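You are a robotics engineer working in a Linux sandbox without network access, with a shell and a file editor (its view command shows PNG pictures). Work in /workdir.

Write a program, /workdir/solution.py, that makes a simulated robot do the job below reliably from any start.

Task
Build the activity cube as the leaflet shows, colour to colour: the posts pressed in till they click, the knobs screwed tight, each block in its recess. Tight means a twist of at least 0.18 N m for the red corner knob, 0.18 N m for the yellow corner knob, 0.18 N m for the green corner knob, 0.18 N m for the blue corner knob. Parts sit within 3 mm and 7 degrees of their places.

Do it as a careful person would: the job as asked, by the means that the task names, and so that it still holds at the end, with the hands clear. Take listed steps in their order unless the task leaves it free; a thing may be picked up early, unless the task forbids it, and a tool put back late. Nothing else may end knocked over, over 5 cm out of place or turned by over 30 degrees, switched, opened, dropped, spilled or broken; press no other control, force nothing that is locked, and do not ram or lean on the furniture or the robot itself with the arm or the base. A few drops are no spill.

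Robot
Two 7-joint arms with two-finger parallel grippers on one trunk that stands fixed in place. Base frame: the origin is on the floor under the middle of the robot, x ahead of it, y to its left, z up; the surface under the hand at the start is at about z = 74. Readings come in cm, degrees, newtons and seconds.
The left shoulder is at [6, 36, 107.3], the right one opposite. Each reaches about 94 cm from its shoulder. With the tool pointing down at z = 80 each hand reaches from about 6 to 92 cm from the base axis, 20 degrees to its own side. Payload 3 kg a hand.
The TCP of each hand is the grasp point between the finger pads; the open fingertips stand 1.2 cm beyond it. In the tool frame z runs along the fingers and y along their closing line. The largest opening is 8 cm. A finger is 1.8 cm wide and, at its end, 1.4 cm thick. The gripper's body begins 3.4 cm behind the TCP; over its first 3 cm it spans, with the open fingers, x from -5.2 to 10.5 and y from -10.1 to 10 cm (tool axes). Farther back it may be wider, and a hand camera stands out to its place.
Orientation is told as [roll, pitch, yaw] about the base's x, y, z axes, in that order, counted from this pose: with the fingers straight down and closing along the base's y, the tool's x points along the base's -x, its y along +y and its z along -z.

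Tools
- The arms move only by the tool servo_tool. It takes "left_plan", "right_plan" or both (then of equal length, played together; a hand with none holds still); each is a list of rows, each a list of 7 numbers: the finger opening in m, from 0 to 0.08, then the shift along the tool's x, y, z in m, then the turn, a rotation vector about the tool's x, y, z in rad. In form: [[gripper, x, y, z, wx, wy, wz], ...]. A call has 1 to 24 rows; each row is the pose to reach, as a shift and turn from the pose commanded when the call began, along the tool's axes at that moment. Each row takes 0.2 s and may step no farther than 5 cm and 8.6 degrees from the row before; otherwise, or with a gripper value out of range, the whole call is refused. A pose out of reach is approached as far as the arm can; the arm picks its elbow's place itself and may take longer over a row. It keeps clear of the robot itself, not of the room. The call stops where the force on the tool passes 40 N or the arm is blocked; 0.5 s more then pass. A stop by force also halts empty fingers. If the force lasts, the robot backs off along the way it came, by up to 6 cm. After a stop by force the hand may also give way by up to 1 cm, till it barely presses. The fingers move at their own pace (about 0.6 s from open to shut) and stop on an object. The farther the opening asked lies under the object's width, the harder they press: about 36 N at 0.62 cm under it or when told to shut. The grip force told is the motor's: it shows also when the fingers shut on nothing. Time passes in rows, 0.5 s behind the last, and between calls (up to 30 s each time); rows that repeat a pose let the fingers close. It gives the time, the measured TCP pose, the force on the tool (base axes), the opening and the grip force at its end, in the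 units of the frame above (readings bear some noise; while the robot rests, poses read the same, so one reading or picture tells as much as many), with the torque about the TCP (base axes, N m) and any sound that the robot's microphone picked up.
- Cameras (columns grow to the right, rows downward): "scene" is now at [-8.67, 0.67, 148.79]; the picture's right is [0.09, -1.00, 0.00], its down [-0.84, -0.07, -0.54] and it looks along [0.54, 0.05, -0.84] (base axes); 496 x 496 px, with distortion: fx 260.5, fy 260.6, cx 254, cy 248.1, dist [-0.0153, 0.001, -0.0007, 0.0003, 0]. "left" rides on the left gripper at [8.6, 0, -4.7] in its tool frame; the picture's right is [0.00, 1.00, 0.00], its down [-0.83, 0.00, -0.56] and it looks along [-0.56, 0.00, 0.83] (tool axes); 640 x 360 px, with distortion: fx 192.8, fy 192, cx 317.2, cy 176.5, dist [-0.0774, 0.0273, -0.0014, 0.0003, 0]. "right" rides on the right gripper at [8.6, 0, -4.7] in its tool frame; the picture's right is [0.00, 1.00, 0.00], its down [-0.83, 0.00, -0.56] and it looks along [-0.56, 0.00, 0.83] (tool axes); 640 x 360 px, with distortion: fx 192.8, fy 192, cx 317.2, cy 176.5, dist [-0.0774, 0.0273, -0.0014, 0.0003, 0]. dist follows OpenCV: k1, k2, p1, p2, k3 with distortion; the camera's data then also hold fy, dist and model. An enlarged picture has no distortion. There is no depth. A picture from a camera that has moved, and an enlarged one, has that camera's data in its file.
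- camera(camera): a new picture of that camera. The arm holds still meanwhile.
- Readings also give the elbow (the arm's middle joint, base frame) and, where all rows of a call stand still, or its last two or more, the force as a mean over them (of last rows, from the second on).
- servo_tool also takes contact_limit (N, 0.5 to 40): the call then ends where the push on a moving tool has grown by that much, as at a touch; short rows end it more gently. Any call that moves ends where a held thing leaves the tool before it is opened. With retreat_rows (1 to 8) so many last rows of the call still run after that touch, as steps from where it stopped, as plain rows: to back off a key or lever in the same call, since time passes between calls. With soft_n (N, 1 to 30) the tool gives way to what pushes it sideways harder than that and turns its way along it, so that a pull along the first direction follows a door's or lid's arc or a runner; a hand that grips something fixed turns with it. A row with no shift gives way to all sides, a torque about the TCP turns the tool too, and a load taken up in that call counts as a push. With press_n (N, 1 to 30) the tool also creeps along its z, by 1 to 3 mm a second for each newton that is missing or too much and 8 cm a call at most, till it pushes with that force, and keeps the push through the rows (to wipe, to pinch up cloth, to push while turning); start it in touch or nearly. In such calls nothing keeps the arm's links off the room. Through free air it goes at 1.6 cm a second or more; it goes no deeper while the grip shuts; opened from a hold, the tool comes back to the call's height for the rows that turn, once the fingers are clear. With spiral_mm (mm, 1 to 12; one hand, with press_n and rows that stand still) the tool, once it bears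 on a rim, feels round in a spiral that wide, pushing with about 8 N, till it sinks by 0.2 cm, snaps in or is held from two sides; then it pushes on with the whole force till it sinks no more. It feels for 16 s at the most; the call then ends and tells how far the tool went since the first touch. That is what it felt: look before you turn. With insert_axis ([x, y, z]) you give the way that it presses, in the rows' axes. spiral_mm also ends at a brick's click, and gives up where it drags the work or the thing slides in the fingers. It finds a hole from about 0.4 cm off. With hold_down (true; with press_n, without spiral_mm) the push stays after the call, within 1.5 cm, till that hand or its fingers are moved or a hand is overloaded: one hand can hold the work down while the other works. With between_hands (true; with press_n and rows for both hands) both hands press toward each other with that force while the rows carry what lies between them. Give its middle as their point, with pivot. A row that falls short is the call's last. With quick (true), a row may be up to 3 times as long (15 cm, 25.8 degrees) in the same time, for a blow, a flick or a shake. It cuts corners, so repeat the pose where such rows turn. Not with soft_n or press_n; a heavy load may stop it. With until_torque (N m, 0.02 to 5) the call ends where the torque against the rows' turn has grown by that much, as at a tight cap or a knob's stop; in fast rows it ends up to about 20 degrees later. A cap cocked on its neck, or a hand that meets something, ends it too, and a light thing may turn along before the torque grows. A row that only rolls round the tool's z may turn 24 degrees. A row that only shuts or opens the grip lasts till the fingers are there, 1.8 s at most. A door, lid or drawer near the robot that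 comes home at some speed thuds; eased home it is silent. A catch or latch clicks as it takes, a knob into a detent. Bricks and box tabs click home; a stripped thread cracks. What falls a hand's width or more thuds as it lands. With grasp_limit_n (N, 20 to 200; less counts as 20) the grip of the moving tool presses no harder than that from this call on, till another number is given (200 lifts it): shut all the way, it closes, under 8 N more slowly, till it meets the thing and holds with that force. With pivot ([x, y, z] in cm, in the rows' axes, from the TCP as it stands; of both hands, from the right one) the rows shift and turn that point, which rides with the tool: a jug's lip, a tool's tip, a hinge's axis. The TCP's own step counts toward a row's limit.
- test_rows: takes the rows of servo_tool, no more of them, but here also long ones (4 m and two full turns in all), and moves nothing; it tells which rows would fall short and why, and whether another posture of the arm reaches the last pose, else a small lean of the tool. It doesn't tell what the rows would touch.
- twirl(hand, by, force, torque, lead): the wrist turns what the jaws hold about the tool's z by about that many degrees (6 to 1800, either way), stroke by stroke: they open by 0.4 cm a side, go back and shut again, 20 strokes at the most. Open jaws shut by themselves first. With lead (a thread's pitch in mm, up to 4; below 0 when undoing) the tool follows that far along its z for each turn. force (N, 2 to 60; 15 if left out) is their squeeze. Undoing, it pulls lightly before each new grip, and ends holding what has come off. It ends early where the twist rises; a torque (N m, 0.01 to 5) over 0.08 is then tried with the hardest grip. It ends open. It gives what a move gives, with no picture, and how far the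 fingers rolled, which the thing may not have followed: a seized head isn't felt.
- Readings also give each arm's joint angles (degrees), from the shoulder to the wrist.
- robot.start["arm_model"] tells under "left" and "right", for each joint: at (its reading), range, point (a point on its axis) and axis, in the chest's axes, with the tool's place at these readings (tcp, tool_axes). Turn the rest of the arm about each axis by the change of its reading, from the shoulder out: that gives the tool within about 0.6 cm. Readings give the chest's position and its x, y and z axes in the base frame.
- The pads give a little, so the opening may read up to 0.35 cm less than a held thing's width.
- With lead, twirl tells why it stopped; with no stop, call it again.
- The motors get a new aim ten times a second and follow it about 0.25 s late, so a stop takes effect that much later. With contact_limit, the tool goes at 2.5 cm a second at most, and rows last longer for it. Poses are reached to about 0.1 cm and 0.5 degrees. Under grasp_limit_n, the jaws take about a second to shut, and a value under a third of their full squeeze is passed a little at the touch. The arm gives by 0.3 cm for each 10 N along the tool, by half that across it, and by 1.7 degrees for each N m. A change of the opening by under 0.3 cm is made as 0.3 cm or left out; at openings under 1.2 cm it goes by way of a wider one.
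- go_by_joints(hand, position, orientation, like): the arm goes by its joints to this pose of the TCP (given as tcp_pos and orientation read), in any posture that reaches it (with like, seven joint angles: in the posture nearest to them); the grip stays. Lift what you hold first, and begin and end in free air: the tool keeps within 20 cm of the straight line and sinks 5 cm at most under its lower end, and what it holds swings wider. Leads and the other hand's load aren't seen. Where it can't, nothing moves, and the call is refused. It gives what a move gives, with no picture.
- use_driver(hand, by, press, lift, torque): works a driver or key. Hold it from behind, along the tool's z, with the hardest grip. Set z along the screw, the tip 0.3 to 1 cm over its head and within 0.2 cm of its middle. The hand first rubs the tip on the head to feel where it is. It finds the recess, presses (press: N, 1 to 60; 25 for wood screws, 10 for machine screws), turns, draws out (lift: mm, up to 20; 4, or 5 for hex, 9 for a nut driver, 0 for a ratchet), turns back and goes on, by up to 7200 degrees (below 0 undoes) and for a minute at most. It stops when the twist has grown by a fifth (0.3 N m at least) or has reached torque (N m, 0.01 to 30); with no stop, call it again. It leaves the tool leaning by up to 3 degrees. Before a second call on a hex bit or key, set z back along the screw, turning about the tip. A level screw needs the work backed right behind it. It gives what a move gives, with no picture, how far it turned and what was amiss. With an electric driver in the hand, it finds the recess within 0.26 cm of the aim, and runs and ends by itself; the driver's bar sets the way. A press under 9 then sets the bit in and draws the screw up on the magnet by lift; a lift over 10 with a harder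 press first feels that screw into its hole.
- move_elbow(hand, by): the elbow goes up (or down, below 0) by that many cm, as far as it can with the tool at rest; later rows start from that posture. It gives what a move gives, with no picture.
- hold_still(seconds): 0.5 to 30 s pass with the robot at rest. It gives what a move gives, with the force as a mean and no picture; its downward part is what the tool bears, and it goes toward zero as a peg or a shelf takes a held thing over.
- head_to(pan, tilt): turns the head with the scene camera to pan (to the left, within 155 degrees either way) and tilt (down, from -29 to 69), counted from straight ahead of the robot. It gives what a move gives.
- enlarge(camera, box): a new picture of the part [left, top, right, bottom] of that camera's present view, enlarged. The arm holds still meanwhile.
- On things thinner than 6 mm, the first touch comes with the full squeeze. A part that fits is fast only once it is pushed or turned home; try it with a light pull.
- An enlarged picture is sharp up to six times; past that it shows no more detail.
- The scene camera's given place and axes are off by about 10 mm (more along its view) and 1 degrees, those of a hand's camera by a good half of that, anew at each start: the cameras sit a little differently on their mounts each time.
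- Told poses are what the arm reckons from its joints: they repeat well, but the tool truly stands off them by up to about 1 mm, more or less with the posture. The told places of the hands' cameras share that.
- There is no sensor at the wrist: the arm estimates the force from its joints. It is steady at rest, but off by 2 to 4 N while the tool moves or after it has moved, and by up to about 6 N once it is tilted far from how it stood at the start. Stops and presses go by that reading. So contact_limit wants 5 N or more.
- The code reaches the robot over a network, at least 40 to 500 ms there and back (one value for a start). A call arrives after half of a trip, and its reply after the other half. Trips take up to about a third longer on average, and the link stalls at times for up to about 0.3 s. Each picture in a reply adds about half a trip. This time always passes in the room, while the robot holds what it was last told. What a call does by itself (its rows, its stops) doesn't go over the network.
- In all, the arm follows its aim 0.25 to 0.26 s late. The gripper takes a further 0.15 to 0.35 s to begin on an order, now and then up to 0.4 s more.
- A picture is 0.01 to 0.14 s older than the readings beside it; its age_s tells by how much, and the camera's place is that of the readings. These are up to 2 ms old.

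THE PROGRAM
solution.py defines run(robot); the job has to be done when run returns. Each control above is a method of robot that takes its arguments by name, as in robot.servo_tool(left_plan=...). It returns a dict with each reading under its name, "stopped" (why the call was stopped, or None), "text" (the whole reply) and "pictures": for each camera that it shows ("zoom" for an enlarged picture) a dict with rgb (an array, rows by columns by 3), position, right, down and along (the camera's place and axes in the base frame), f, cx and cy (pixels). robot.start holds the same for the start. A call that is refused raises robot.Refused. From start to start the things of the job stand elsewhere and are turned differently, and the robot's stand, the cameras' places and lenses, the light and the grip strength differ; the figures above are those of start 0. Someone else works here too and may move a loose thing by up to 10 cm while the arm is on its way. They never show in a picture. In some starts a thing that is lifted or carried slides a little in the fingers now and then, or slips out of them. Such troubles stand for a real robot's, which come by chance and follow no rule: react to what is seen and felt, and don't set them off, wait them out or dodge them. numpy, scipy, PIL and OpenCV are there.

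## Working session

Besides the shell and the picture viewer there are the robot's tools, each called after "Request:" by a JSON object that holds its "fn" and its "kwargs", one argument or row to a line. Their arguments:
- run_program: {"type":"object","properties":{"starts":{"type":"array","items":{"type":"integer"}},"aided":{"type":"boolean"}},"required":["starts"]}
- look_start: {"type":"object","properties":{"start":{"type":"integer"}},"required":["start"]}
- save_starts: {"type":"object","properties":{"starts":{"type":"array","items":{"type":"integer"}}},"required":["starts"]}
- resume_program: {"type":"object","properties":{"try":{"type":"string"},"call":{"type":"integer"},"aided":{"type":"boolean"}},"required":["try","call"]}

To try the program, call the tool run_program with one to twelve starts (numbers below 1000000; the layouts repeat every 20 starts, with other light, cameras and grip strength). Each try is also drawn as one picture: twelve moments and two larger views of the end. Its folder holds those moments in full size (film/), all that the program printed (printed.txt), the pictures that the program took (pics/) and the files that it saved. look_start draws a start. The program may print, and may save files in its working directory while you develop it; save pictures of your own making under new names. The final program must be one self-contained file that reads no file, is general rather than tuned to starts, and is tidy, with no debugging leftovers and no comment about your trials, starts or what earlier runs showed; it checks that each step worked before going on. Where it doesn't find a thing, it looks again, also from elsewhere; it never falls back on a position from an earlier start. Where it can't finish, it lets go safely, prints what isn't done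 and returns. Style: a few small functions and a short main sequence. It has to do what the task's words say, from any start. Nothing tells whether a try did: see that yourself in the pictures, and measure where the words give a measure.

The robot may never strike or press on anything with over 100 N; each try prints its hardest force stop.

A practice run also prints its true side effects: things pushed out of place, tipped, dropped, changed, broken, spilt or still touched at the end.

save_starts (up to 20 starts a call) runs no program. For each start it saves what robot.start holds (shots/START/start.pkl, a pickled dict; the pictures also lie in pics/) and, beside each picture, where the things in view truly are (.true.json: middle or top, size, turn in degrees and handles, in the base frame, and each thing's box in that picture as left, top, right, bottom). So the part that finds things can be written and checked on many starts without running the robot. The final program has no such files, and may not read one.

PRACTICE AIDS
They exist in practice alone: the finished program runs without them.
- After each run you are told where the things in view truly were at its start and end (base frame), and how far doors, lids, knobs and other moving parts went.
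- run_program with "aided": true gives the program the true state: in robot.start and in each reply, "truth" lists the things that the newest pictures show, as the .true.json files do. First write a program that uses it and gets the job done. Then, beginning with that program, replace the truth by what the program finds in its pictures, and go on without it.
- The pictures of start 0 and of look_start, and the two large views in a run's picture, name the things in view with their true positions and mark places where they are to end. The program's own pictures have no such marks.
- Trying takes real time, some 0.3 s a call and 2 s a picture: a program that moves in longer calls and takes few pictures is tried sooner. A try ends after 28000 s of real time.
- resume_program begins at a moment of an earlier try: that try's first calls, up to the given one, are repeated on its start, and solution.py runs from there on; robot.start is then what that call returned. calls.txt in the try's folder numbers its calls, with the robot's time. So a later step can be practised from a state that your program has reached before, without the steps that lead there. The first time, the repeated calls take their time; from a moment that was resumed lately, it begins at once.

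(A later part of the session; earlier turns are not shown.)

```bash
cd /workdir && cat solution.py && wc -l cube.py my/cube_v6.py drop3.py dev.py && cat drop3.py
```

```text
import sys; sys.path.insert(0,'/workdir')
from drop3 import run
  1277 cube.py
   980 my/cube_v6.py
    60 drop3.py
    87 dev.py
  2404 total
"""drop each part once, let the program recover it"""
import sys,pickle,traceback; sys.path.insert(0,'/workdir')
import numpy as np, cube as C, dev
from cube import *
def truth(b,p):
    colour,kind=p.name.split()
    for bx in ([130,130,430,430],[250,100,490,340],[20,100,260,340]):
        r=b.right.robot.enlarge(camera='scene',box=bx)
        t=[t for t in r.get('truth',[]) if colour in t['name'] and kind in t['name']]
        if t: return t[0]['centre'],t[0]['yaw'],t[0]['tilt']
OUT=[]
def watch():
    ex,pl,su=C.examine,C.plan,C.stand_up
    def examine(b,a,p,cl,landing):
        e=dict(part=p.name,shape=cl.shape,landing=landing.copy(),home=b.home); OUT.append(e)
        tb=C.tumbled
        def tumbled(s,pts,spot): e['views']=[dev.pack(v) for v,_ in s]; e['spot']=spot; return tb(s,pts,spot)
        C.tumbled=tumbled
        try: pose=ex(b,a,p,cl,landing)
        finally: C.tumbled=tb
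        e['pose']=pose; own=np.vstack([x for _,x in p.shape])
        dev.log('=  examined',carry(pose,(own.min(0)+own.max(0))/2),'tilt',np.degrees(np.arccos(pose[2,2])).round(),len(e['views']),'entry',len(OUT)-1)
        return pose
    def plan(a,p,pose,src,cl,tried):
        OUT[-1]['source']=src
        r=hand,op,held,rest=pl(a,p,pose,src,cl,tried); put=rest@inv(held)
        dev.log('=  plan askew',np.degrees(np.arccos(min(1,abs((pose@inv(held))[:3,1]@hand[:3,1])))).round(),'hand',hand[:3,3],'z',hand[:3,2],'x',hand[:3,0],'op',round(op,1),'room',round(cl.room(hand,op),1),'| put',put[:3,3],'z',put[:3,2],'x',put[:3,0],'tip',rest[2,2].round(2))
        return r
    def stand_up(*a):
        try: r=su(*a); print('    stood' if r else '    moved'); return r
        except Setback as x: print('   ',str(x)[:60]); dev.log('!! stand_up',x); raise
    C.examine,C.plan,C.stand_up=examine,plan,stand_up
def trial(b,p,rng,jit=.3):
    arm,*s=C.locate(b,p); source,held=C.pick(b,arm,p,s)
    arm.rise(arm.pose[2,3]+rng.uniform(6,14))
    arm.go(frame(*rng.normal(0,jit,2))@arm.pose@frame(pitch=rng.normal(0,2),roll=rng.normal(0,1.5)))
    landing=np.r_[(arm.pose@held)[:2,3],TRAY]
    arm.grip(p.width+.6); arm.play([np.zeros(6)]*5)
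    t=truth(b,p); print(p.name,t); dev.log('=  dropped',p.name,t,'call',dev.N[0])
    STATES.append(dict(call=dev.N[0],part=p.name,bench=dev.freeze(b),side=arm.side,source=source,landing=landing.copy(),order=[q.name for q in C.PARTS]))
    C.recover(b,arm,p,source,landing)
    for a in b.arms: a.park()
    u=truth(b,p); dev.log('=  after',u)
    if t is None or t[2]>2 or u is None or u[2]>2: print('  ->',u)
    return u is None or u[2]<3
STATES=[]
def main(robot,which=range(8),jit=.3):
    watch(); b=Bench(robot)
    persist(b,b.calibrate,b.right); persist(b,b.calibrate,b.left); persist(b,b.draw_near,b.left)
    rng=np.random.default_rng(int(abs(robot.start['right_tcp_pos'][0]*1000+robot.start['left_tcp_pos'][1]*77)))
    built=0; parts=[C.PARTS[i] for i in which]
    try:
        for p in parts:
            C.PARTS.remove(p); C.PARTS.insert(built,p)
            try:
                if trial(b,p,rng,jit) and (isinstance(p,Post) or isinstance(p,Panel) and built>=4): C.install(b,p); built+=1
            except Setback as x: print(p.name,str(x)[:60]); [a.grip(8) for a in b.arms]
    except Exception: print(traceback.format_exc()[-400:])
    finally: pickle.dump(OUT,open('fallen.pkl','wb')); pickle.dump(STATES,open('drops.pkl','wb'))
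def run(robot): dev.run(robot,main)
```

```bash
cd /workdir && sed -n 1,520p cube.py
```

```text
"""Builds the activity cube: posts, panels, lid, knobs and blocks, in the leaflet's order.

Every part is a few coloured convex bodies. It is found roughly by the head camera, then exactly by laying its
outline on the pictures of the hand that takes it. Lengths are in cm, angles in degrees, poses are 4 x 4.
"""
from contextlib import suppress
from itertools import product

import cv2
import numpy as np
from numpy.linalg import inv, norm
from scipy.ndimage import gaussian_filter1d
from scipy.optimize import least_squares
from scipy.spatial import ConvexHull
from scipy.spatial.transform import Rotation


class Setback(Exception):
    """A step did not work; it may be tried again."""


class Slip(Setback):
    """The held part has left the fingers."""


def require(condition, trouble):
    if not condition:
        raise Setback(trouble)


# ---------------------------------------------------------------- poses

def frame(x=0.0, y=0.0, z=0.0, yaw=0.0, pitch=0.0, roll=0.0):
    pose = np.eye(4)
    pose[:3, :3] = Rotation.from_euler("xyz", [roll, pitch, yaw], degrees=True).as_matrix()
    pose[:3, 3] = x, y, z
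    return pose


def tool(*place, **named):
    """A tool pose; without turns the fingers point down and close along y."""
    return frame(*place, **named) @ np.diag([-1.0, 1.0, -1.0, 1.0])


def nudge(step):
    """The pose of a shift and a rotation vector."""
    pose = frame(*step[:3])
    pose[:3, :3] = Rotation.from_rotvec(step[3:6], degrees=True).as_matrix()
    return pose


def step_of(pose):
    return np.r_[pose[:3, 3], Rotation.from_matrix(pose[:3, :3]).as_rotvec(degrees=True)]


def carry(pose, points):
    return np.asarray(points, float) @ pose[:3, :3].T + pose[:3, 3]


def yaw_of(pose):
    return np.degrees(np.arctan2(-pose[0, 1], pose[1, 1]))


def wrap(angle, period=360.0):
    return (angle + period / 2) % period - period / 2


# ---------------------------------------------------------------- shapes: lists of (colour, convex body)

TABLE, TRAY, RIM = 74.0, 74.4, 75.2
CORNERS = {"blue": (1, 1), "green": (1, -1), "yellow": (-1, -1), "red": (-1, 1)}
WOOD = np.array([1.165, 1, 0.815])      # its red, green and blue in a light in which the trays are grey
# For each colour: its hue, how far the hue may stray, and the saturations at which it begins and is full.
COLOURS = {"red": (0, 15, .1, 1), "orange": (25, 11, .35, .9), "wood": (31, 12, 0, .75), "yellow": (47, 10, .15, 1),
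           "green": (122, 24, 0, .9), "teal": (186, 17, .1, 1), "blue": (222, 15, .15, 1), "purple": (261, 18, .1, .9),
           "pink": (328, 22, 0, .8)}


def ring(sides, radius, z, turn=0.0, at=(0.0, 0.0)):
    angle = np.radians(turn + np.arange(sides) * 360 / sides)
    return np.c_[at[0] + radius * np.cos(angle), at[1] + radius * np.sin(angle), np.full(sides, z)]


def prism(sides, levels, turn=0.0):
    return np.vstack([ring(sides, radius, z, turn) for z, radius in levels])


def box(xs, ys, zs):
    return np.array([[x, y, z] for x in xs for y in ys for z in zs], float)


def plate(height, spacing, radius):
    """The base or the lid: a wooden slab with a coloured disc near each corner."""
    slab = np.vstack([ring(16, 1.2, z, at=7.6 * np.array(s)) for s in CORNERS.values() for z in (0, height)])
    return [(c, ring(32, radius, height, at=spacing * np.array(s))) for c, s in CORNERS.items()] + [("wood", slab)]


def moved(shape, pose):
    return [(colour, carry(pose, body)) for colour, body in shape]


def bodies(shape, pose):
    return [carry(pose, body) for _, body in shape]


def flat(body):
    return np.linalg.matrix_rank(body - body[0], 1e-6) < 3


def blocked(eye, points, body):
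    """Which points lie in or behind the convex body, seen from the eye."""
    if flat(body):
        return np.zeros(len(points), bool)
    planes = ConvexHull(body).equations
    start = planes[:, :3] @ eye + planes[:, 3] + 0.03
    rate = (points - eye) @ planes[:, :3].T
    cut = -start / np.where(np.abs(rate) < 1e-9, 1e-9, rate)
    return np.where(rate < 0, cut, 0).max(1) < np.where(rate >= 0, cut, 1).min(1).clip(None, 1)


# ---------------------------------------------------------------- seeing

def camera_pose(picture):
    pose = frame(*picture["position"])
    axes = np.array([picture["right"], picture["down"], picture["along"]]).T
    pose[:3, :3] = Rotation.from_matrix(axes).as_matrix()
    return pose


class View:
    """An enlarged picture, with its camera's pose corrected by `fix` and its colours by `gain`."""

    def __init__(self, picture, fix, gain=1):
        self.rgb = np.float32(picture["rgb"] * gain)
        self.glare = np.clip((np.float32(picture["rgb"].max(2)) - 235) / 20, 0, 1)
        self.told = camera_pose(picture)
        self.pose = self.told @ fix
        self.f, self.centre = picture["f"], np.array([picture["cx"], picture["cy"]]) - 0.5
        self.hsv = cv2.cvtColor(cv2.GaussianBlur(self.rgb, (0, 0), 0.8) / 255, cv2.COLOR_RGB2HSV)
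        self.tints = {}

    def project(self, points, pose=None):
        local = carry(inv(self.pose if pose is None else pose), points)
        depth = np.maximum(local[..., 2], 0.5)
        return self.centre + self.f * local[..., :2] / depth[..., None], depth

    def ground(self, pixels, z):
        rays = np.c_[(pixels - self.centre) / self.f, np.ones(len(pixels))] @ self.pose[:3, :3].T
        return self.pose[:3, 3] + rays * ((z - self.pose[2, 3]) / np.minimum(rays[:, 2:], -1e-3))

    def tint(self, colour):
        """How much each pixel is of this colour, 0 to 1."""
        if colour not in self.tints:
            (hue, saturation, value), (middle, spread, pale, full) = self.hsv.transpose(2, 0, 1), COLOURS[colour]
            if colour == "wood":
                saturation = np.minimum(saturation, 2.1 - 3 * saturation)
            near = np.exp(-0.5 * (wrap(hue - middle) / (spread + 8 * self.glare)) ** 4)
            self.tints[colour] = np.float32(near * ((saturation - pale) / (full - pale)).clip(0) * (8 * value).clip(0, 1))
        return self.tints[colour]

    def shows(self, pixels, margin=2):
        return np.all((pixels > margin) & (pixels < np.array(self.rgb.shape[1::-1]) - 1 - margin), axis=-1)


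def sample(image, pixels):
    pixels = pixels.astype(np.float32)
    return cv2.remap(image, pixels[..., 0], pixels[..., 1], cv2.INTER_LINEAR, borderMode=cv2.BORDER_REPLICATE)


def hull_of(view, points):
    pixels = view.project(points)[0]
    return pixels, cv2.convexHull(pixels.astype(np.float32), returnPoints=False)[:, 0]


def covered(polygon, pixels):
    edges = np.roll(polygon, -1, 0) - polygon
    to = pixels[:, None] - polygon
    return np.all(edges[:, 0] * to[..., 1] - edges[:, 1] * to[..., 0] > 0, axis=1)


def facing(view, shape, pose):
    """The shape without the flat faces that are seen edge-on or hidden by its own colourless bodies."""
    eye = carry(inv(pose), view.pose[:3, 3])

    def shown(face):
        middle = face.mean(0)
        steep = abs(np.linalg.svd(face - middle)[2][2] @ (eye - middle)) > 0.12 * norm(eye - middle)
        return steep and not any(blocked(eye, middle[None], body)[0] for colour, body in shape if colour is None)

    return [(colour, body) for colour, body in shape if not flat(body) or shown(body)]


def outline(view, shape, pose, hidden):
    """For each body: its colour, points on its visible outline, their outward directions, pixels and weights."""
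    shape = facing(view, shape, pose)
    placed = bodies(shape, pose)
    hulls = [hull_of(view, body) for body in placed]
    for k, (colour, body) in enumerate(shape):
        if colour is None:
            continue
        pixels, order = hulls[k]
        points, normals, weights = [], [], []
        for a, b in zip(order, np.roll(order, -1)):
            edge = pixels[b] - pixels[a]
            length = norm(edge) + 1e-9
            count = int(np.clip(length / 4, 1, 60))
            points.append(body[a] + (np.arange(count)[:, None] + 0.5) / count * (body[b] - body[a]))
            normals.append(np.tile([edge[1] / length, -edge[0] / length], (count, 1)))
            weights += [min(1, 4 / count)] * count
        points, normals, weights = np.vstack(points), np.vstack(normals), np.array(weights)
        at, depth = view.project(carry(pose, points))
        keep = view.shows(at, 5) & (depth > 2)
        for other, (corners, around) in enumerate(hulls):
            if other != k and shape[other][0] == colour:
                keep &= ~covered(corners[around], at + 3 * normals) & ~covered(corners[around], at + 0.4 * normals)
        for other in [b for b, (tone, _) in zip(placed, shape) if tone != colour] + list(hidden):
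            if keep.any():
                keep[keep] = ~blocked(view.pose[:3, 3], carry(pose, points[keep]), other)
        if keep.any():
            yield colour, points[keep], normals[keep], at[keep], weights[keep]


def trace(view, shape, pose, reach, hidden=()):
    """Where the picture shows the outline, within `reach` cm: rows of model point, normal, pixel, found, weight."""
    marks = [np.zeros((0, 9))]
    for colour, points, normals, at, weights in outline(view, shape, pose, hidden):
        span = int(np.clip(reach * view.f / view.project(carry(pose, points))[1].mean(), 3, 80))
        steps = np.arange(-span - 4, span + 5)
        tint = sample(view.tint(colour), at[:, None] + steps[:, None] * normals[:, None])
        drop = -gaussian_filter1d(tint, 1.0, axis=1, order=1)[:, 4:-4]
        best = (drop * np.exp(-0.5 * (steps[4:-4] / span) ** 2)).argmax(1)
        rows = np.arange(len(best))
        inner, outer = tint[rows, best + 1], tint[rows, best + 7]
        found = (inner - outer > 0.12) & (outer < 0.65 * inner)
        at = at + (best - span)[:, None] * normals
        for _ in range(3):
            strip = sample(view.rgb, at[:, None] + np.arange(-3, 4.1, 0.5)[:, None] * normals[:, None])
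            inside, outside = strip[:, :2].mean(1), strip[:, -3:].mean(1) + 1
            own = inside - outside * ((inside * outside).sum(1) / (outside ** 2).sum(1))[:, None]
            share = np.einsum("nkc,nc->nk", strip[:, 1:12], own) / ((own ** 2).sum(1)[:, None] + 1)
            at = at + (0.5 * np.clip(share, 0, 1).sum(1) - 2.75)[:, None] * normals
        marks.append(np.c_[points, normals, at, found, weights])
    return np.vstack(marks)


def misfit(view, marks, pose, camera=None):
    """How far each mark lies off the model's outline, in cm."""
    pixels, depth = view.project(carry(pose, marks[:, :3]), camera)
    return ((pixels - marks[:, 5:7]) * marks[:, 3:5]).sum(1) * depth / view.f


def adjust(errors, weights, slack, scale):
    """Robust least squares; `slack` is how far each unknown may be expected to go, 0 for not at all."""
    slack = np.asarray(slack, float)
    free = slack > 0

    def spread(x):
        full = np.zeros(len(slack))
        full[free] = x * slack[free]
        return full

    def cost(x):
        e = errors(spread(x)) / scale
        return np.r_[np.sign(e) * np.sqrt(np.log1p(e * e) * weights * min(1, 60 / weights.sum())), x]

    return spread(least_squares(cost, np.zeros(free.sum()), max_nfev=30).x)


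STANDING, TOPPLED = (1, 1, 0, 0, 0, 20), (1, 1, 1, 10, 10, 10)


def fit(view, shape, guess, slack=STANDING, hidden=(), reach=0.6):
    """The pose that lays the shape's outline on the view, or on a list of them, and the share of it that agrees."""
    pose, views = guess, view if isinstance(view, list) else [view]

    def errors(step):
        return np.concatenate([misfit(v, marks, guess @ nudge(step)) for v, marks in zip(views, good)]) + step[6]

    for span in (reach, reach / 2, 0.15, 0.1):
        traced = [trace(v, shape, pose, span, hidden) for v in views]
        good = [marks[marks[:, 7] > 0] for marks in traced]
        weights = np.vstack(good)[:, 8]
        if len(weights) < 12:
            return guess, 0.0
        step = adjust(errors, weights, (*slack, 0.02), span / 4)
        pose = guess @ nudge(step)
    close = 0.03 + views[0].project(pose[:3, 3])[1] / views[0].f
    return pose, float(weights[np.abs(errors(step)) < close].sum() / np.vstack(traced)[:, 8].sum())


def search(view, shape, guess, radius, turn):
    """Rough poses within `radius` and `turn` of the guess, with their scores, by correlation in a top view."""
    points = np.vstack(bodies([b for b in shape if b[0]], guess))
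    colours = {colour for colour, _ in shape} - {None, "wood"}
    extent = norm(points[:, :2] - guess[:2, 3], axis=1).max()
    cell, z = (0.2 if extent * radius < 50 else 0.4), points[:, 2].mean()
    count = int(turn / min(15, 50 / extent))
    poses = [frame(*guess[:3, 3], yaw) @ frame(*-guess[:3, 3]) @ guess for yaw in np.linspace(-turn, turn, 2 * count + 1)]
    shadows = [[(colour, view.ground(view.project(carry(pose, body))[0], z)[:, :2] - guess[:2, 3])
                for colour, body in facing(view, shape, pose) if colour in colours] for pose in poses]
    half = int(min(25, max([1] + [np.abs(corners).max() for shadow in shadows for _, corners in shadow])) / cell) + 6
    span = int(radius / cell)
    line = np.arange(-half - span, half + span + 1) * cell
    grid = np.stack([*np.meshgrid(line + guess[0, 3], line + guess[1, 3]), np.full((len(line),) * 2, z)], -1)
    pixels = view.project(grid)[0]
    tops = {c: np.float32(np.minimum(sample(view.tint(c), pixels), 0.6) * view.shows(pixels)) for c in colours}
    scores, areas = np.zeros((len(poses), 2 * span + 1, 2 * span + 1), np.float32), np.ones(len(poses))
    for k, shadow in enumerate(shadows):
        for colour in dict(shadow):
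            mask = np.zeros((2 * half + 1,) * 2, np.uint8)
            for tone, corners in shadow:
                if tone == colour:
                    cv2.fillConvexPoly(mask, cv2.convexHull(np.int32((corners / cell + half) * 8)), 1, shift=3)
            rim = cv2.dilate(mask, np.ones((3, 3)), iterations=round(0.8 / cell)) - mask
            template = np.float32(mask / max(1, mask.sum()) - rim / max(1, rim.sum()))
            scores[k] += cv2.matchTemplate(tops[colour], template, cv2.TM_CCORR) / len(tops)
            areas[k] += mask.sum()
    scores *= (areas / areas.max())[:, None, None] ** 0.75
    best = scores.max(0)
    for _ in range(3):
        row, column = np.unravel_index(best.argmax(), best.shape)
        yield frame((column - span) * cell, (row - span) * cell) @ poses[scores[:, row, column].argmax()], best[row, column]
        cv2.circle(best, (int(column), int(row)), int(2 / cell), -1.0, -1)


def seek(view, shape, guess, radius, turn, slack=STANDING, hidden=()):
    """Search, then fit: the pose and the share of its outline that agrees."""
    best = guess, 0.0
    for rough, _ in search(view, shape, guess, radius, turn):
        for yaw, reach in ((0, 0.6), (0, 1.4), (-0.6 * turn, 0.6), (0.6 * turn, 0.6)):
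            if best[1] < 0.8:
                best = max(best, fit(view, shape, rough @ frame(yaw=yaw), slack, hidden, reach), key=lambda f: f[1])
    return best


def likeliest(cameras, shape, period, z, possible):
    """The best pose of the shape anywhere on the table, from one camera for each half of it; or None."""
    found = []
    for camera, side in zip(cameras, (1, -1)):
        view = camera.look([(None, box((26, 84), (0, 52 * side), (TABLE, TABLE + 10)))], frame(), 4)
        for x, y, _ in box((41, 69), (13 * side, 39 * side), (0,)):
            found += [(score, pose, camera) for pose, score in search(view, shape, frame(x, y, z), 15, period / 2)
                      if score > 0.04 and possible(view, pose)]
    best = 0.0, None
    for score, rough, camera in sorted(found, key=lambda f: -f[0])[:6]:
        if score > best[0]:
            view = camera.look(shape, rough, 4)
            rough, score = next(search(view, shape, rough, 2, min(15, period / 2)))
            pose, share = fit(view, shape, rough)
            if score > 0.06 and possible(view, pose) and score * share > best[0]:
                best = score * share, pose
    return best[1]


def patches(view, colour, known):
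    """The outlines of the patches of this colour that are no body of the known shape."""
    mask = np.uint8(view.tint(colour) > 0.22)
    for tone, body in known:
        if tone == colour:
            pixels, order = hull_of(view, (body[:, None] + box(*[(-0.3, 0.3)] * 3)).reshape(-1, 3))
            cv2.fillConvexPoly(mask, np.int32(pixels[order]), 0)
    mask = cv2.morphologyEx(mask, cv2.MORPH_OPEN, np.ones((5, 5)))
    return [points[:, 0] for points in cv2.findContours(mask, cv2.RETR_EXTERNAL, cv2.CHAIN_APPROX_NONE)[0]]


def tumbled(sightings, points, spot):
    """Rough poses, turned any way, in which these points cover the patch of each view; the best first."""
    around, middle = ring(16, 1, 0)[:, :2].T, frame(*points.mean(0))
    extents = [(view, (patch @ around).max(0)) for view, patch in sightings]
    points = carry(inv(middle), points)

    def errors(step):
        placed = carry(nudge(step), points)
        over = np.concatenate([((v.project(placed)[0] @ around).max(0) - seen) * 20 / v.f for v, seen in extents])
        return np.r_[np.where(over > 0, 0.3 * np.tanh(over), over), min(0, placed[:, 2].min() - TABLE)]

    tries = [least_squares(errors, [*spot, *turn], x_scale=[1] * 3 + [20] * 3, loss="soft_l1", f_scale=0.2, max_nfev=30)
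             for turn in Rotation.random(32, 0).as_rotvec(degrees=True)]
    distinct = {round(found.cost, 2): found.x for found in tries}
    return [nudge(distinct[cost]) @ inv(middle) for cost in sorted(distinct)]


def lift_between(sightings):
    """How much higher than assumed a thing stands, from its poses in two views."""
    (first, one), (second, other) = [(pose[:3, 3], pose[:3, 3] + (0, 0, 1.2) - view.pose[:3, 3])
                                     for view, pose in sightings]
    parallax = one[:2] / one[2] - other[:2] / other[2]
    return parallax @ (second - first)[:2] / (parallax @ parallax)


# ---------------------------------------------------------------- the robot

SHOULDER = np.array([6, 36, 107.3])     # the left one
WRIST_BACK, WRIST_IN = 20.7, 8.8        # from the TCP to the wrist joint: along the fingers, and toward the shoulder
FOLDED = 21.9                           # the wrist comes no nearer to the shoulder
REACH = 77.5                            # from a shoulder, with the fingers down and some room to spare
CLEAR = 90.0                            # over the top of everything but the leaflet
HIGH = 103.0                            # where the hand may turn any way with a part in it
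HAND = np.vstack([box((-3.2, 3.2), np.linspace(-10, 10, 5), (-3.4,)), box((-5.2, 7, 10.5), (-4, 4), (-3.4,))])
FINGERS = box((-.9, 0, .9), (-1.4, -.7, -.01, .01, .7, 1.4), (1.2, 0, -1.2, -2.4))
WRIST = np.vstack([box(np.linspace(-3.2, 3.2, 5), np.linspace(-10.1, 10.1, 15), (-3.4, -6.5, -9.5)),
                   box(np.linspace(-5.2, 10.5, 11), range(-4, 5, 2), (-3.4, -6.5, -9.5)),
                   prism(16, [(-z, 5.5) for z in range(12, 28, 2)])])


class Eye:
    """What carries a camera. `told` is where the robot says that the camera is."""

    def __init__(self, robot, camera, lens):
        self.robot, self.camera, self.lens = robot, camera, lens
        self.fix, self.gain = np.eye(4), np.array([1, 1, 1.12])

    def look(self, shape, pose, margin=1.0):
        """An enlarged picture of the shape, with a margin round it."""
        local, lens = carry(inv(self.told @ self.fix), np.vstack(bodies(shape, pose))), self.lens
        rays = np.vstack([(local[:, :2] + d) / np.maximum(local[:, 2:], 2) for d in (-margin, margin)]).clip(-1.8, 1.8)
        square = (rays ** 2).sum(1, keepdims=True).clip(0, 2)
        bent = rays * (1 + lens["dist"][0] * square + lens["dist"][1] * square ** 2)
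        size = np.array(lens["rgb"].shape[1::-1])
        pixels = (bent * lens["f"] + [lens["cx"], lens["cy"]]).clip(0, size)
        half = size * np.clip((np.ptp(pixels, axis=0) / size).max(), 1 / 6, 0.9) / 2
        middle = np.clip((pixels.min(0) + pixels.max(0)) / 2, half, size - half)
        window = np.r_[middle - half, middle + half].round().astype(int).tolist()
        return View(self.robot.enlarge(camera=self.camera, box=window)["pictures"]["zoom"], self.fix, self.gain)

    def balance(self, view, base):
        """Sets the colours right by the bare wood of the base."""
        spots = view.project(carry(base, box(range(-2, 3), (-6, -2, 0, 2, 6), (2,))))[0]
        wood = np.median(sample(view.rgb, spots[None])[0], axis=0) / self.gain + 1
        self.gain = np.clip(WOOD * wood[1] / wood, (0.88, 1, 1.03), (1.07, 1, 1.25))


class Head(Eye):
    """The scene camera, which overlooks the table."""

    def __init__(self, robot):
        robot.head_to(pan=0, tilt=50)
        super().__init__(robot, "scene", robot.camera(camera="scene")["pictures"]["scene"])
        self.told = camera_pose(self.lens)

    def agree(self, seen, true):
        """Corrects the camera's pose by one thing whose pose is known better."""
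        self.fix = inv(self.told) @ true @ inv(seen) @ self.told @ self.fix


class Arm(Eye):
    """One arm with its gripper and camera."""

    def __init__(self, robot, side):
        super().__init__(robot, side, robot.start["pictures"][side])
        self.side, self.sign, self.reply = side, 1 if side == "left" else -1, robot.start
        self.easy_yaw, self.mount = -50 * self.sign, inv(self.pose) @ camera_pose(self.lens)
        self.opening, self.holding, self.parked, self.clicked = 8.0, None, False, False

    @property
    def told(self):
        return self.pose @ self.mount

    @property
    def pose(self):
        return tool(*self.reply[self.side + "_tcp_pos"], *self.reply[self.side + "_orientation"][::-1])

    @property
    def width(self):
        return self.reply[self.side + "_width"]

    def call(self, name, **arguments):
        try:
            self.reply, self.parked = getattr(self.robot, name)(**arguments), False
        except self.robot.Refused as refusal:
            raise Setback(f"the robot refused a move: {refusal}") from None
        self.clicked |= "snap" in self.reply["text"]
        stopped = self.reply["stopped"] or ""
        if self.holding and ("left the tool" in stopped or self.width < self.holding - 0.45):
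            self.holding = None
            raise Slip("it slipped out of the fingers")
        return stopped

    def rows(self, steps):
        return np.array([[self.opening / 100, *(s[:3] / 100), *np.radians(s[3:])] for s in steps]).tolist()

    def play(self, steps, **options):
        return self.call("servo_tool", **{self.side + "_plan": self.rows(steps)}, **options)

    def leaned(self, pose):
        """The pose, leaned outward about the TCP where the arm could not fold tightly enough for it."""
        offset = pose[:3, 3] - SHOULDER * (1, self.sign, 1)
        hinge = np.array([-offset[1], offset[0], 0]) / norm(offset[:2])
        for lean in np.arange(0, 25, 0.5):
            turn = Rotation.from_rotvec(lean * hinge, degrees=True)
            along = turn.apply(pose[:3, 2])
            if norm(offset - WRIST_BACK * along + WRIST_IN * np.cross(hinge, along)) > FOLDED:
                break
        return nudge([*pose[:3, 3], *lean * hinge]) @ frame(*-pose[:3, 3]) @ pose

    def go(self, target, stride=4.0, rest=2, **options):
        """Straight to the pose. Only a move with a contact limit may end early; then it tells so."""
        target = self.leaned(target)
        for _ in range(8):
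            step = step_of(inv(self.pose) @ target)
            count = int(max(1, np.ceil(norm(step[:3]) / stride), np.ceil(norm(step[3:]) / 8)))
            stopped = self.play([step * min(1, (k + 1) / count) for k in range(count + rest)][:24], **options)
            require(not stopped or "contact_limit" in options, "the arm was stopped on its way: " + stopped)
            if stopped or count + rest <= 24:
                break
        require(stopped or norm(target[:3, 3] - self.pose[:3, 3]) < 3, "the place is out of reach")
        return bool(stopped)

    def reaches(self, poses):
        """Whether the arm could go through these poses from where it is."""
        steps = [step_of(inv(self.pose) @ pose) for pose in poses]
        reply = self.robot.test_rows(**{self.side + "_plan": self.rows(steps)})
        return self.side + " hand would fall short" not in reply

    def settle(self, target, tip):
        """Goes to the pose and corrects till the point `tip` of the tool is there."""
        self.go(target)
        for _ in range(3):
            off = carry(target, tip) - carry(self.pose, tip)
            if norm(off[:2]) < 0.04:
```

```bash
cd /workdir && sed -n 520,900p cube.py
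```

```text
            if norm(off[:2]) < 0.04:
                return
            self.go(frame(*0.8 * off) @ self.pose)
        require(norm(off) < 0.3, "the place is out of reach")

    def lower(self, by, stride, limit):
        """Down till it touches something; tells whether it did."""
        return self.go(frame(z=-by) @ self.pose, stride, rest=1, contact_limit=limit)

    def rise(self, height, slack=0.5):
        if self.pose[2, 3] < height - slack:
            self.go(frame(z=height - self.pose[2, 3]) @ self.pose, 1.5 if self.holding else 4, rest=0)

    def travel(self, target, height):
        """Up to the height, across, and down to the pose, turning the wrist the way it has room."""
        self.rise(height)
        if abs(wrap(yaw_of(self.pose) - self.easy_yaw) - wrap(yaw_of(target) - self.easy_yaw)) > 170:
            self.go(tool(*self.pose[:3, 3], self.easy_yaw), rest=0)
        if target[2, 3] < height - 0.5:
            self.go(frame(z=height - target[2, 3]) @ target, rest=0)
        self.go(target)

    def park(self):
        """Out of the head camera's way, and back to the upright posture that the arm drifts from as it works."""
        if not self.parked:
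            place = [42, 45 * self.sign, 105]
            self.travel(tool(*place), 100)
            with suppress(Setback):
                self.call("go_by_joints", hand=self.side, position=place, orientation=[0, 0, 0],
                          like=[14 * self.sign, -30, 0, 152, 0, 58, 14 * self.sign])
        self.parked = True

    def grip(self, opening, **options):
        self.opening, self.holding = opening, None
        return self.play([np.zeros(6)] * 4, **options)

    def take(self, width):
        self.grip(0)
        require(abs(self.width - width) < 0.3, "the fingers did not close on it")
        self.holding, self.clicked = width, False

    def insert(self, held, there, depth, play, spirals):
        """Lowers the held thing into its place; tells whether it went home.

        If it meets the rim, it is pushed once for each of `spirals`, feeling round by that many mm."""
        def gap():
            return (inv(there) @ self.pose @ held)[2, 3]

        self.settle(there @ frame(z=depth + 0.4) @ inv(held), held[:3, 3])
        touched = self.lower(gap() + 1.3, 0.12, 8)
        for spiral in spirals:
            if gap() > play:
                self.play([np.zeros(6)] * 5, press_n=8, **({"spiral_mm": spiral} if spiral else {}))
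                if play < gap() < depth - 0.8:
                    self.lower(gap() + 1.3, 0.12, 8)
        return touched and -0.9 < gap() < play and norm((inv(there) @ self.pose @ held)[:2, 3]) < 0.55

    def twirl(self, by, lead, **options):
        """Turns what stands between the fingers; tells whether the twist stopped it, and how far it went."""
        width, self.holding = self.holding or self.opening - 1.5, None
        stopped = self.call("twirl", hand=self.side, by=by, lead=lead, **options)
        require(self.width > width - 0.5, "it fell off its thread")
        turned = abs(self.reply["fingers rolled"])
        self.grip(width + 1.5)
        return "twist" in stopped, turned

    def fingers(self):
        """Room round both fingers, where no outline can be trusted."""
        inner = self.width / 2 - 0.1
        return [carry(self.pose, box((-1.05, 1.05), (s * inner, s * (inner + 1.8)), (-4, 1.35))) for s in (-1, 1)]

    def calibrate(self, shape, pose):
        """Finds how the camera really sits on the hand from views of a thing that lies still; returns its pose."""
        seen = []
        for x, y, height, yaw in ((-3, 0, 27, 0), (-1, 9, 17, 0), (-1, -8, 17, 0), (-1, 0, 17, 70), (-7, 0, 17, 0),
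                                  (1, 2, 17, -90), (-8, 2, 25, -90), (0, 0, 22, -170), (0, 0, 22, -45)):
            self.go(tool(pose[0, 3] + x, pose[1, 3] + y * self.sign, TABLE + height, yaw * self.sign), rest=3)
            view = self.look(shape, pose, 1.5 if seen else 4)
            there, share = seek(view, shape, pose, 5, 10, (1, 1, 1, 2, 2, 5))
            require(share > 0.4, "the base is not where it was seen")
            pose = pose if seen else frame(*there[:2, 3], TABLE, yaw_of(there))
            marks = trace(view, shape, there, 0.12)
            seen.append((view, marks[marks[:, 7] > 0][::2]))

        def errors(step):
            return np.concatenate([misfit(v, m, pose @ nudge(step[6:]), v.told @ nudge(step[:6])) for v, m in seen])

        weights = np.concatenate([marks[:, 8] for _, marks in seen])
        step = adjust(errors, weights, (3, 3, 3, 6, 6, 6, 3, 3, 0, 0, 0, 10), 0.05)
        require(np.percentile(np.abs(errors(step)), 85) < 0.1, "the views of the base disagree")
        self.fix = nudge(step[:6])
        self.balance(view, there)
        return pose @ nudge(step[6:])


# ---------------------------------------------------------------- the parts

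class Part:
    """shape, grasp: in its own frame, foot at z = 0. seat: in the cube's frame. period: turn that changes nothing."""
    stand_off = (0, 0, 9)       # from the grasp to the first look at it
    last_look = 3.0             # height over the grasp of the last look
    pick_yaw = place_yaw = 0    # of the right hand, where nothing is in its way; the left one mirrors them
    drift, swivel = 0.04, 0.3   # how far it may sit shifted across the fingers, and turned about them
    pivot = 0                   # and how far it may have swung between them
    play = 0.4                  # it is in if it ends no higher over its seat than this
    spirals = (0, 3, 4)         # how it is helped over the rim of its seat
    tries = 3                   # how often it is offered to its seat before it is taken anew
    loose = True                # it waits in no holder, so it may stand on the tray or beside it
    askew = 35                  # how far the closing jaws can turn it, once it has toppled
    spots = box((0,), (0,), (0.4, 1))   # where it may then be held: from the grasp, in the tool's axes
    tips = (0, -15, 15, -28, 28)        # and how far from upright it may be set down

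    @property
    def waiting(self):
        """Its shape where it waits on the tray."""
        return getattr(self, "stand", self.shape)

    @property
    def colour(self):
        return self.shape[0][0]

    def trim(self, change, bumped):
        """How far to correct its place along the tool's x, after it was seen to have moved by `change` in the hand."""
        return 0

    def footing(self, views, pose, landing):
        """How much speaks for this end of the toppled part being its foot."""
        return pose[2, 2]

    def fasten(self, arm, there):
        pass

    def added_to(self, model, seat):
        """The cube's model with this part in it."""
        return model + moved(self.shape, seat)


class Post(Part):
    period, width, entry, play, loose = 90, 2.2, 1.2, 0.35, False
    last_look, drift = 5.0, 0
    askew, spots, tips = 48, box((0,), (0,), (0.4, 1.6, 4, 6.5, 8)), (0, -90, 90)
    grasp = tool(z=9.1)

    def __init__(self, colour):
        self.name, self.seat = colour + " post", frame(*6.8 * np.array(CORNERS[colour]), 0.8)
        rib = np.vstack([box((.36, 1.1), (.36, 1.1), (0, 9.13)), box((.52, 1.1), (.52, 1.1), (9.63,))])
        core, foot = box((-.6, .6), (-.6, .6), (0, 9.63)), box((-1.1, 1.1), (-1.1, 1.1), (0, 1.2))
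        self.shape = [(colour, body) for body in [rib * (i, j, 1) for i, j in CORNERS.values()] + [core, foot]]
        self.shape.append((None, prism(8, [(9.63, .5), (12.1, .5)])))
        self.stand = [(colour, np.maximum(body, (-9, -9, 2.1))) for colour, body in self.shape[:5]]
        self.stand += [self.shape[-1], (None, box((-2, 2), (-2, 2), (0, 2.3)))]

    def footing(self, views, pose, landing):
        """How much the pictures differ from their surroundings where it would have its stud."""
        contrast = 0
        for view in views:
            line, depth = view.project(carry(pose, box((0,), (0,), np.linspace(10.3, 11.7, 8))))
            across = (line[-1] - line[0])[::-1] * (1, -1)
            across *= view.f / depth.mean() / (norm(across) + 1e-9)
            strip = sample(view.rgb, line[:, None] + np.array([-0.85, -0.3, 0, 0.3, 0.85])[:, None] * across)
            contrast += np.minimum(*[norm(strip[:, 1:4] - strip[:, [k]], axis=2).max(1) for k in (0, 4)]).mean()
        return contrast

    def fasten(self, arm, there):
        for _ in range(2):
            for push in (12, 17, 22, 26, 30, 30):
                if not arm.clicked:
                    arm.play([np.zeros(6)] * 5, press_n=push)
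            if not arm.clicked:
                arm.lower(1.5, 0.07, 40)
            if arm.clicked:
                return
            arm.grip(self.width + 0.8)
            arm.take(self.width)
        raise Setback("it did not click")


class Panel(Part):
    period, width, entry, play, loose = 180, 0.6, 8.5, 1.2, False
    drift, pivot, spirals, tries = 0.3, 4, (), 5
    stand_off, pick_yaw, place_yaw = (0, -7, 8), 90, 45
    askew, spots, tips = 72, box((-4.7, -3.3, -1.6, 0, 1.6, 3.3, 4.7), (0,), (0.5, 1.9, 3.3, 4.7, 6.1)), (0, -90, 90)
    grasp = tool(z=7.5, yaw=90)

    def __init__(self, colour, x, y):
        self.name, self.seat = colour + " panel", frame(6.8 * x, 6.8 * y, 2.0, 90 * y)
        board = box((-.28, .28), (-6.1, 6.1), (0, 8.4))
        faces = [(colour, box((x,), (-6.07, 6.07), (0.03, 8.37))) for x in (-.28, .28)]
        rims = [("wood", board[side]) for side in (board[:, 2] > 0, board[:, 1] > 0, board[:, 1] < 0)]
        self.shape = faces + rims + [(None, board)]

    def trim(self, change, bumped):
        """Seen edge-on, a small shift is mostly the camera's error. An end that met a post has been swung up by it."""
        if bumped:
            return 0.1 * np.sign(change[4]) * (abs(change[4]) > 0.15)
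        return -np.clip(0.65 * (change[0] + self.grasp[2, 3] * np.radians(change[4])), -0.11, 0.11)

    def footing(self, views, pose, landing):
        return -norm(pose[:3, 3] - landing)

    def added_to(self, model, seat):
        return model + moved(self.shape[-1:], seat)


class Lid(Part):
    name, period, width, entry, swivel = "lid", 360, 2.35, 2.4, 3
    grasp, seat = tool(z=3.1), frame(z=10.5)
    shape = plate(1.42, 6.8, 1.745) + [(None, prism(12, [(1.4, 1.2), (4, 1.2)]))]

    def added_to(self, model, seat):
        return moved(self.shape, seat)


class Knob(Part):
    period, width, entry, play, spirals = 45, 2.6, 1.0, 0.95, (0,)
    pick_yaw = place_yaw = 90
    grasp = tool(z=1.4)

    def __init__(self, colour):
        self.name, self.seat = colour + " knob", frame(*6.8 * np.array(CORNERS[colour]), 11.92)
        self.shape = [(colour, prism(8, [(0, 1.14), (.22, 1.357), (1.55, 1.357), (1.84, 1.18), (2, .7)], 22.5))]

    def footing(self, views, pose, landing):
        return fit(views, self.shape, pose, TOPPLED)[1]

    def fasten(self, arm, there):
        """Starts it under a light push, and turns it down its six turns till a second try finds it tight too.

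        One that binds much sooner sits askew and is begun again."""
        arm.play([step_of(frame(yaw=max(0, turn))) for turn in range(-30, 140, 10)], press_n=7)
        rolled, stops, lead = 130, 0, 1.25
        for _ in range(10):
            torque, force = (0.3, 15) if rolled < 2600 else (0.25, 40) if rolled < 4200 else (0.2, 40)
            tight, turned = arm.twirl(1800, lead, torque=torque, force=force)
            rolled, lead = rolled + turned, 0.2
            if tight and rolled < 1500:
                rolled, lead = max(0, rolled - arm.twirl(-rolled, -1.25)[1]), 1.25
                continue
            arm.go(tool(*arm.pose[:2, 3], there[2, 3] + 1.5, yaw_of(arm.pose) + 45))
            stops += tight
            if tight and (stops > 1 or arm.twirl(60, lead, torque=0.2, force=40)[0]):
                return
        require(stops, "it did not get tight")


class Block(Part):
    entry, play = 0.8, 0.3

    def __init__(self, colour, sides, radius, x, y):
        self.name, self.seat, self.period = colour + " block", frame(x, y, 11.12), 360 / sides
        turn, inner = 45 * (sides == 4), radius * np.cos(np.pi / sides)
        bevel = radius * (1 - 0.1 / inner)
        self.shape = [(colour, prism(sides, [(0, bevel), (.1, radius), (2.9, radius), (3, bevel)], turn))]
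        if sides == 3:
            self.width, self.grasp = radius + inner, tool((radius - inner) / 2, 0, 2.6, 90)
        else:
            self.width, self.grasp = 2 * inner, tool(z=2.6)
        self.pick_yaw, self.place_yaw = 90, 90 * bool(y)


BASE = plate(2.0, 3.94, 1.11)
PARTS = ([Post(colour) for colour in CORNERS]
         + [Panel("pink", 0, 1), Panel("teal", 1, 0), Panel("purple", 0, -1), Panel("orange", -1, 0), Lid()]
         + [Knob(colour) for colour in CORNERS]
         + [Block("yellow", 6, 1.668, 0, 5), Block("green", 3, 2.086, 4.65, 0),
            Block("blue", 4, 1.904, 0, -5), Block("red", 32, 1.47, -5, 0)])

# ---------------------------------------------------------------- the work

class Bench:
    """The robot, and what it knows of the cube: its pose and what it looks like so far."""

    def __init__(self, robot):
        self.left, self.right = self.arms = Arm(robot, "left"), Arm(robot, "right")
        self.head = Head(robot)
        self.model, self.cube, self.home = BASE, None, None

    def surveys(self, shape, period, z, possible):
        """Likely poses of the shape, each from new pictures: of the head camera, and of the hands' from the sides."""
        for cameras in ([self.head] * 2, [self.head] * 2, self.arms, [self.head] * 2, self.arms):
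            for arm in self.arms:
                arm.park()
            pose = likeliest(cameras, shape, period, z, possible)
            if pose is not None:
                yield pose

    def find_cube(self):
        pose = next(self.surveys(self.model, 360, TABLE, lambda *_: True), None)
        require(pose is not None, "the cube is not to be seen")
        self.cube = pose

    def on_table(self, spot):
        """Whether what seems to be there is neither on the floor nor a picture on the leaflet behind the cube."""
        x, y = spot[:2] - self.home
        return x > -25 and (x < 13 or abs(y) > 25)

    def in_the_open(self, view, pose):
        """Whether it is on the table, and no part of the cube."""
        top = np.vstack([body for _, body in self.model])[:, 2].max()
        cube = carry(self.cube, box((-8.8, 8.8), (-8.8, 8.8), (0, top)))
        return self.on_table(pose[:3, 3]) and not blocked(view.pose[:3, 3], carry(pose, [[0, 0, 1]]), cube)[0]

    def track(self, arm, hidden=()):
        """Measures the cube with this hand's camera; tells whether it was there."""
        view, hidden = arm.look(self.model, self.cube), arm.fingers() + list(hidden)
        guess = frame(*self.cube[:2, 3], TABLE, yaw_of(self.cube))
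        pose, share = fit(view, self.model, guess, (1, 1, 0.05, 0, 0, 5), hidden)
        if share < 0.6:
            pose, share = max((pose, share), seek(view, self.model, guess, 3, 10, hidden=hidden), key=lambda f: f[1])
        if share > 0.45:
            self.cube = pose
        return share > 0.45

    def sight_cube(self, arm):
        """Measures the cube from above with an empty hand, and looks for it first if it has been moved."""
        for _ in range(2):
            (self.left if arm is self.right else self.right).park()
            arm.opening = 8.0
            arm.travel(self.cube @ tool(z=CLEAR + 2.5 - TABLE), CLEAR + 2)
            if self.track(arm):
                return
            self.find_cube()
        raise Setback("the cube cannot be made out")

    def calibrate(self, arm):
        self.find_cube()
        self.head.balance(self.head.look(BASE, self.cube, 2), self.cube)
        seen, self.cube = self.cube, arm.calibrate(BASE, self.cube)
        self.head.agree(seen, self.cube)
        self.home = self.cube[:2, 3]

    def overreach(self):
        """How far the cube has to come nearer for both hands to reach all its corners."""
        posts = carry(self.cube, box((-6.8, 6.8), (-6.8, 6.8), (0,)))
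        return (posts[:, 0] - 6 - np.sqrt(REACH ** 2 - (posts[:, 1] + 36) ** 2)).max()

    def draw_near(self, arm):
        """Slides the bare base toward the robot, with two fingers behind its far edge."""
        for _ in range(4):
            self.sight_cube(arm)
            if self.overreach() < 0.5:
                return
            behind = frame(*self.cube[:3, 3], wrap(yaw_of(self.cube), 90)) @ tool(10.5, 0, 1.8)
            arm.travel(frame(z=3) @ behind, CLEAR - 5)
            require(not arm.lower(3, 0.5, 10), "something is in the way behind the base")
            pull = self.overreach() + 0.3
            arm.go(frame(-pull - 0.8) @ arm.pose, 0.4, contact_limit=20)
            arm.go(frame(1) @ arm.pose)
            self.cube = frame(-pull) @ self.cube
        raise Setback("the base stays out of reach")

    def turned(self, part, pose, yaw, avoid_cube=False):
        """The turns of the part that look alike; first those that give the hand this yaw and room beside the cube."""
        def cost(option):
            hand = option @ part.grasp
            gaps = np.abs(carry(inv(self.cube) @ hand, HAND)[:, :2]).max(1) - 8.8
            return abs(wrap(yaw_of(hand) - yaw)) + 100 * avoid_cube * max(0, 1 - gaps.min())

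        return sorted((pose @ frame(yaw=a) for a in np.arange(0, 360, max(part.period, 22.5))), key=cost)


def sight(bench, arm, part, pose, enough=(0.65, 0.5)):
    """The hand camera's view of the part from above and its pose in that view, if it stands near this pose."""
    arm.opening = part.width + 1.6
    for needed in enough:
        pose = bench.turned(part, pose, -arm.sign * part.pick_yaw, part.loose)[0]
        arm.travel(pose @ part.grasp @ frame(*np.multiply(part.stand_off, (1, -1, -1))), CLEAR + 2)
        view = arm.look(part.waiting, pose, 4)
        pose, share = seek(view, part.waiting, pose, 4, min(part.period / 2, 60), hidden=arm.fingers())
        if share > needed:
            return view, pose
        if share < 0.25:
            break
    return None


def locate(bench, part):
    """The arm that is to take the part, and its sighting of it."""
    empty = []

    def possible(view, pose):
```

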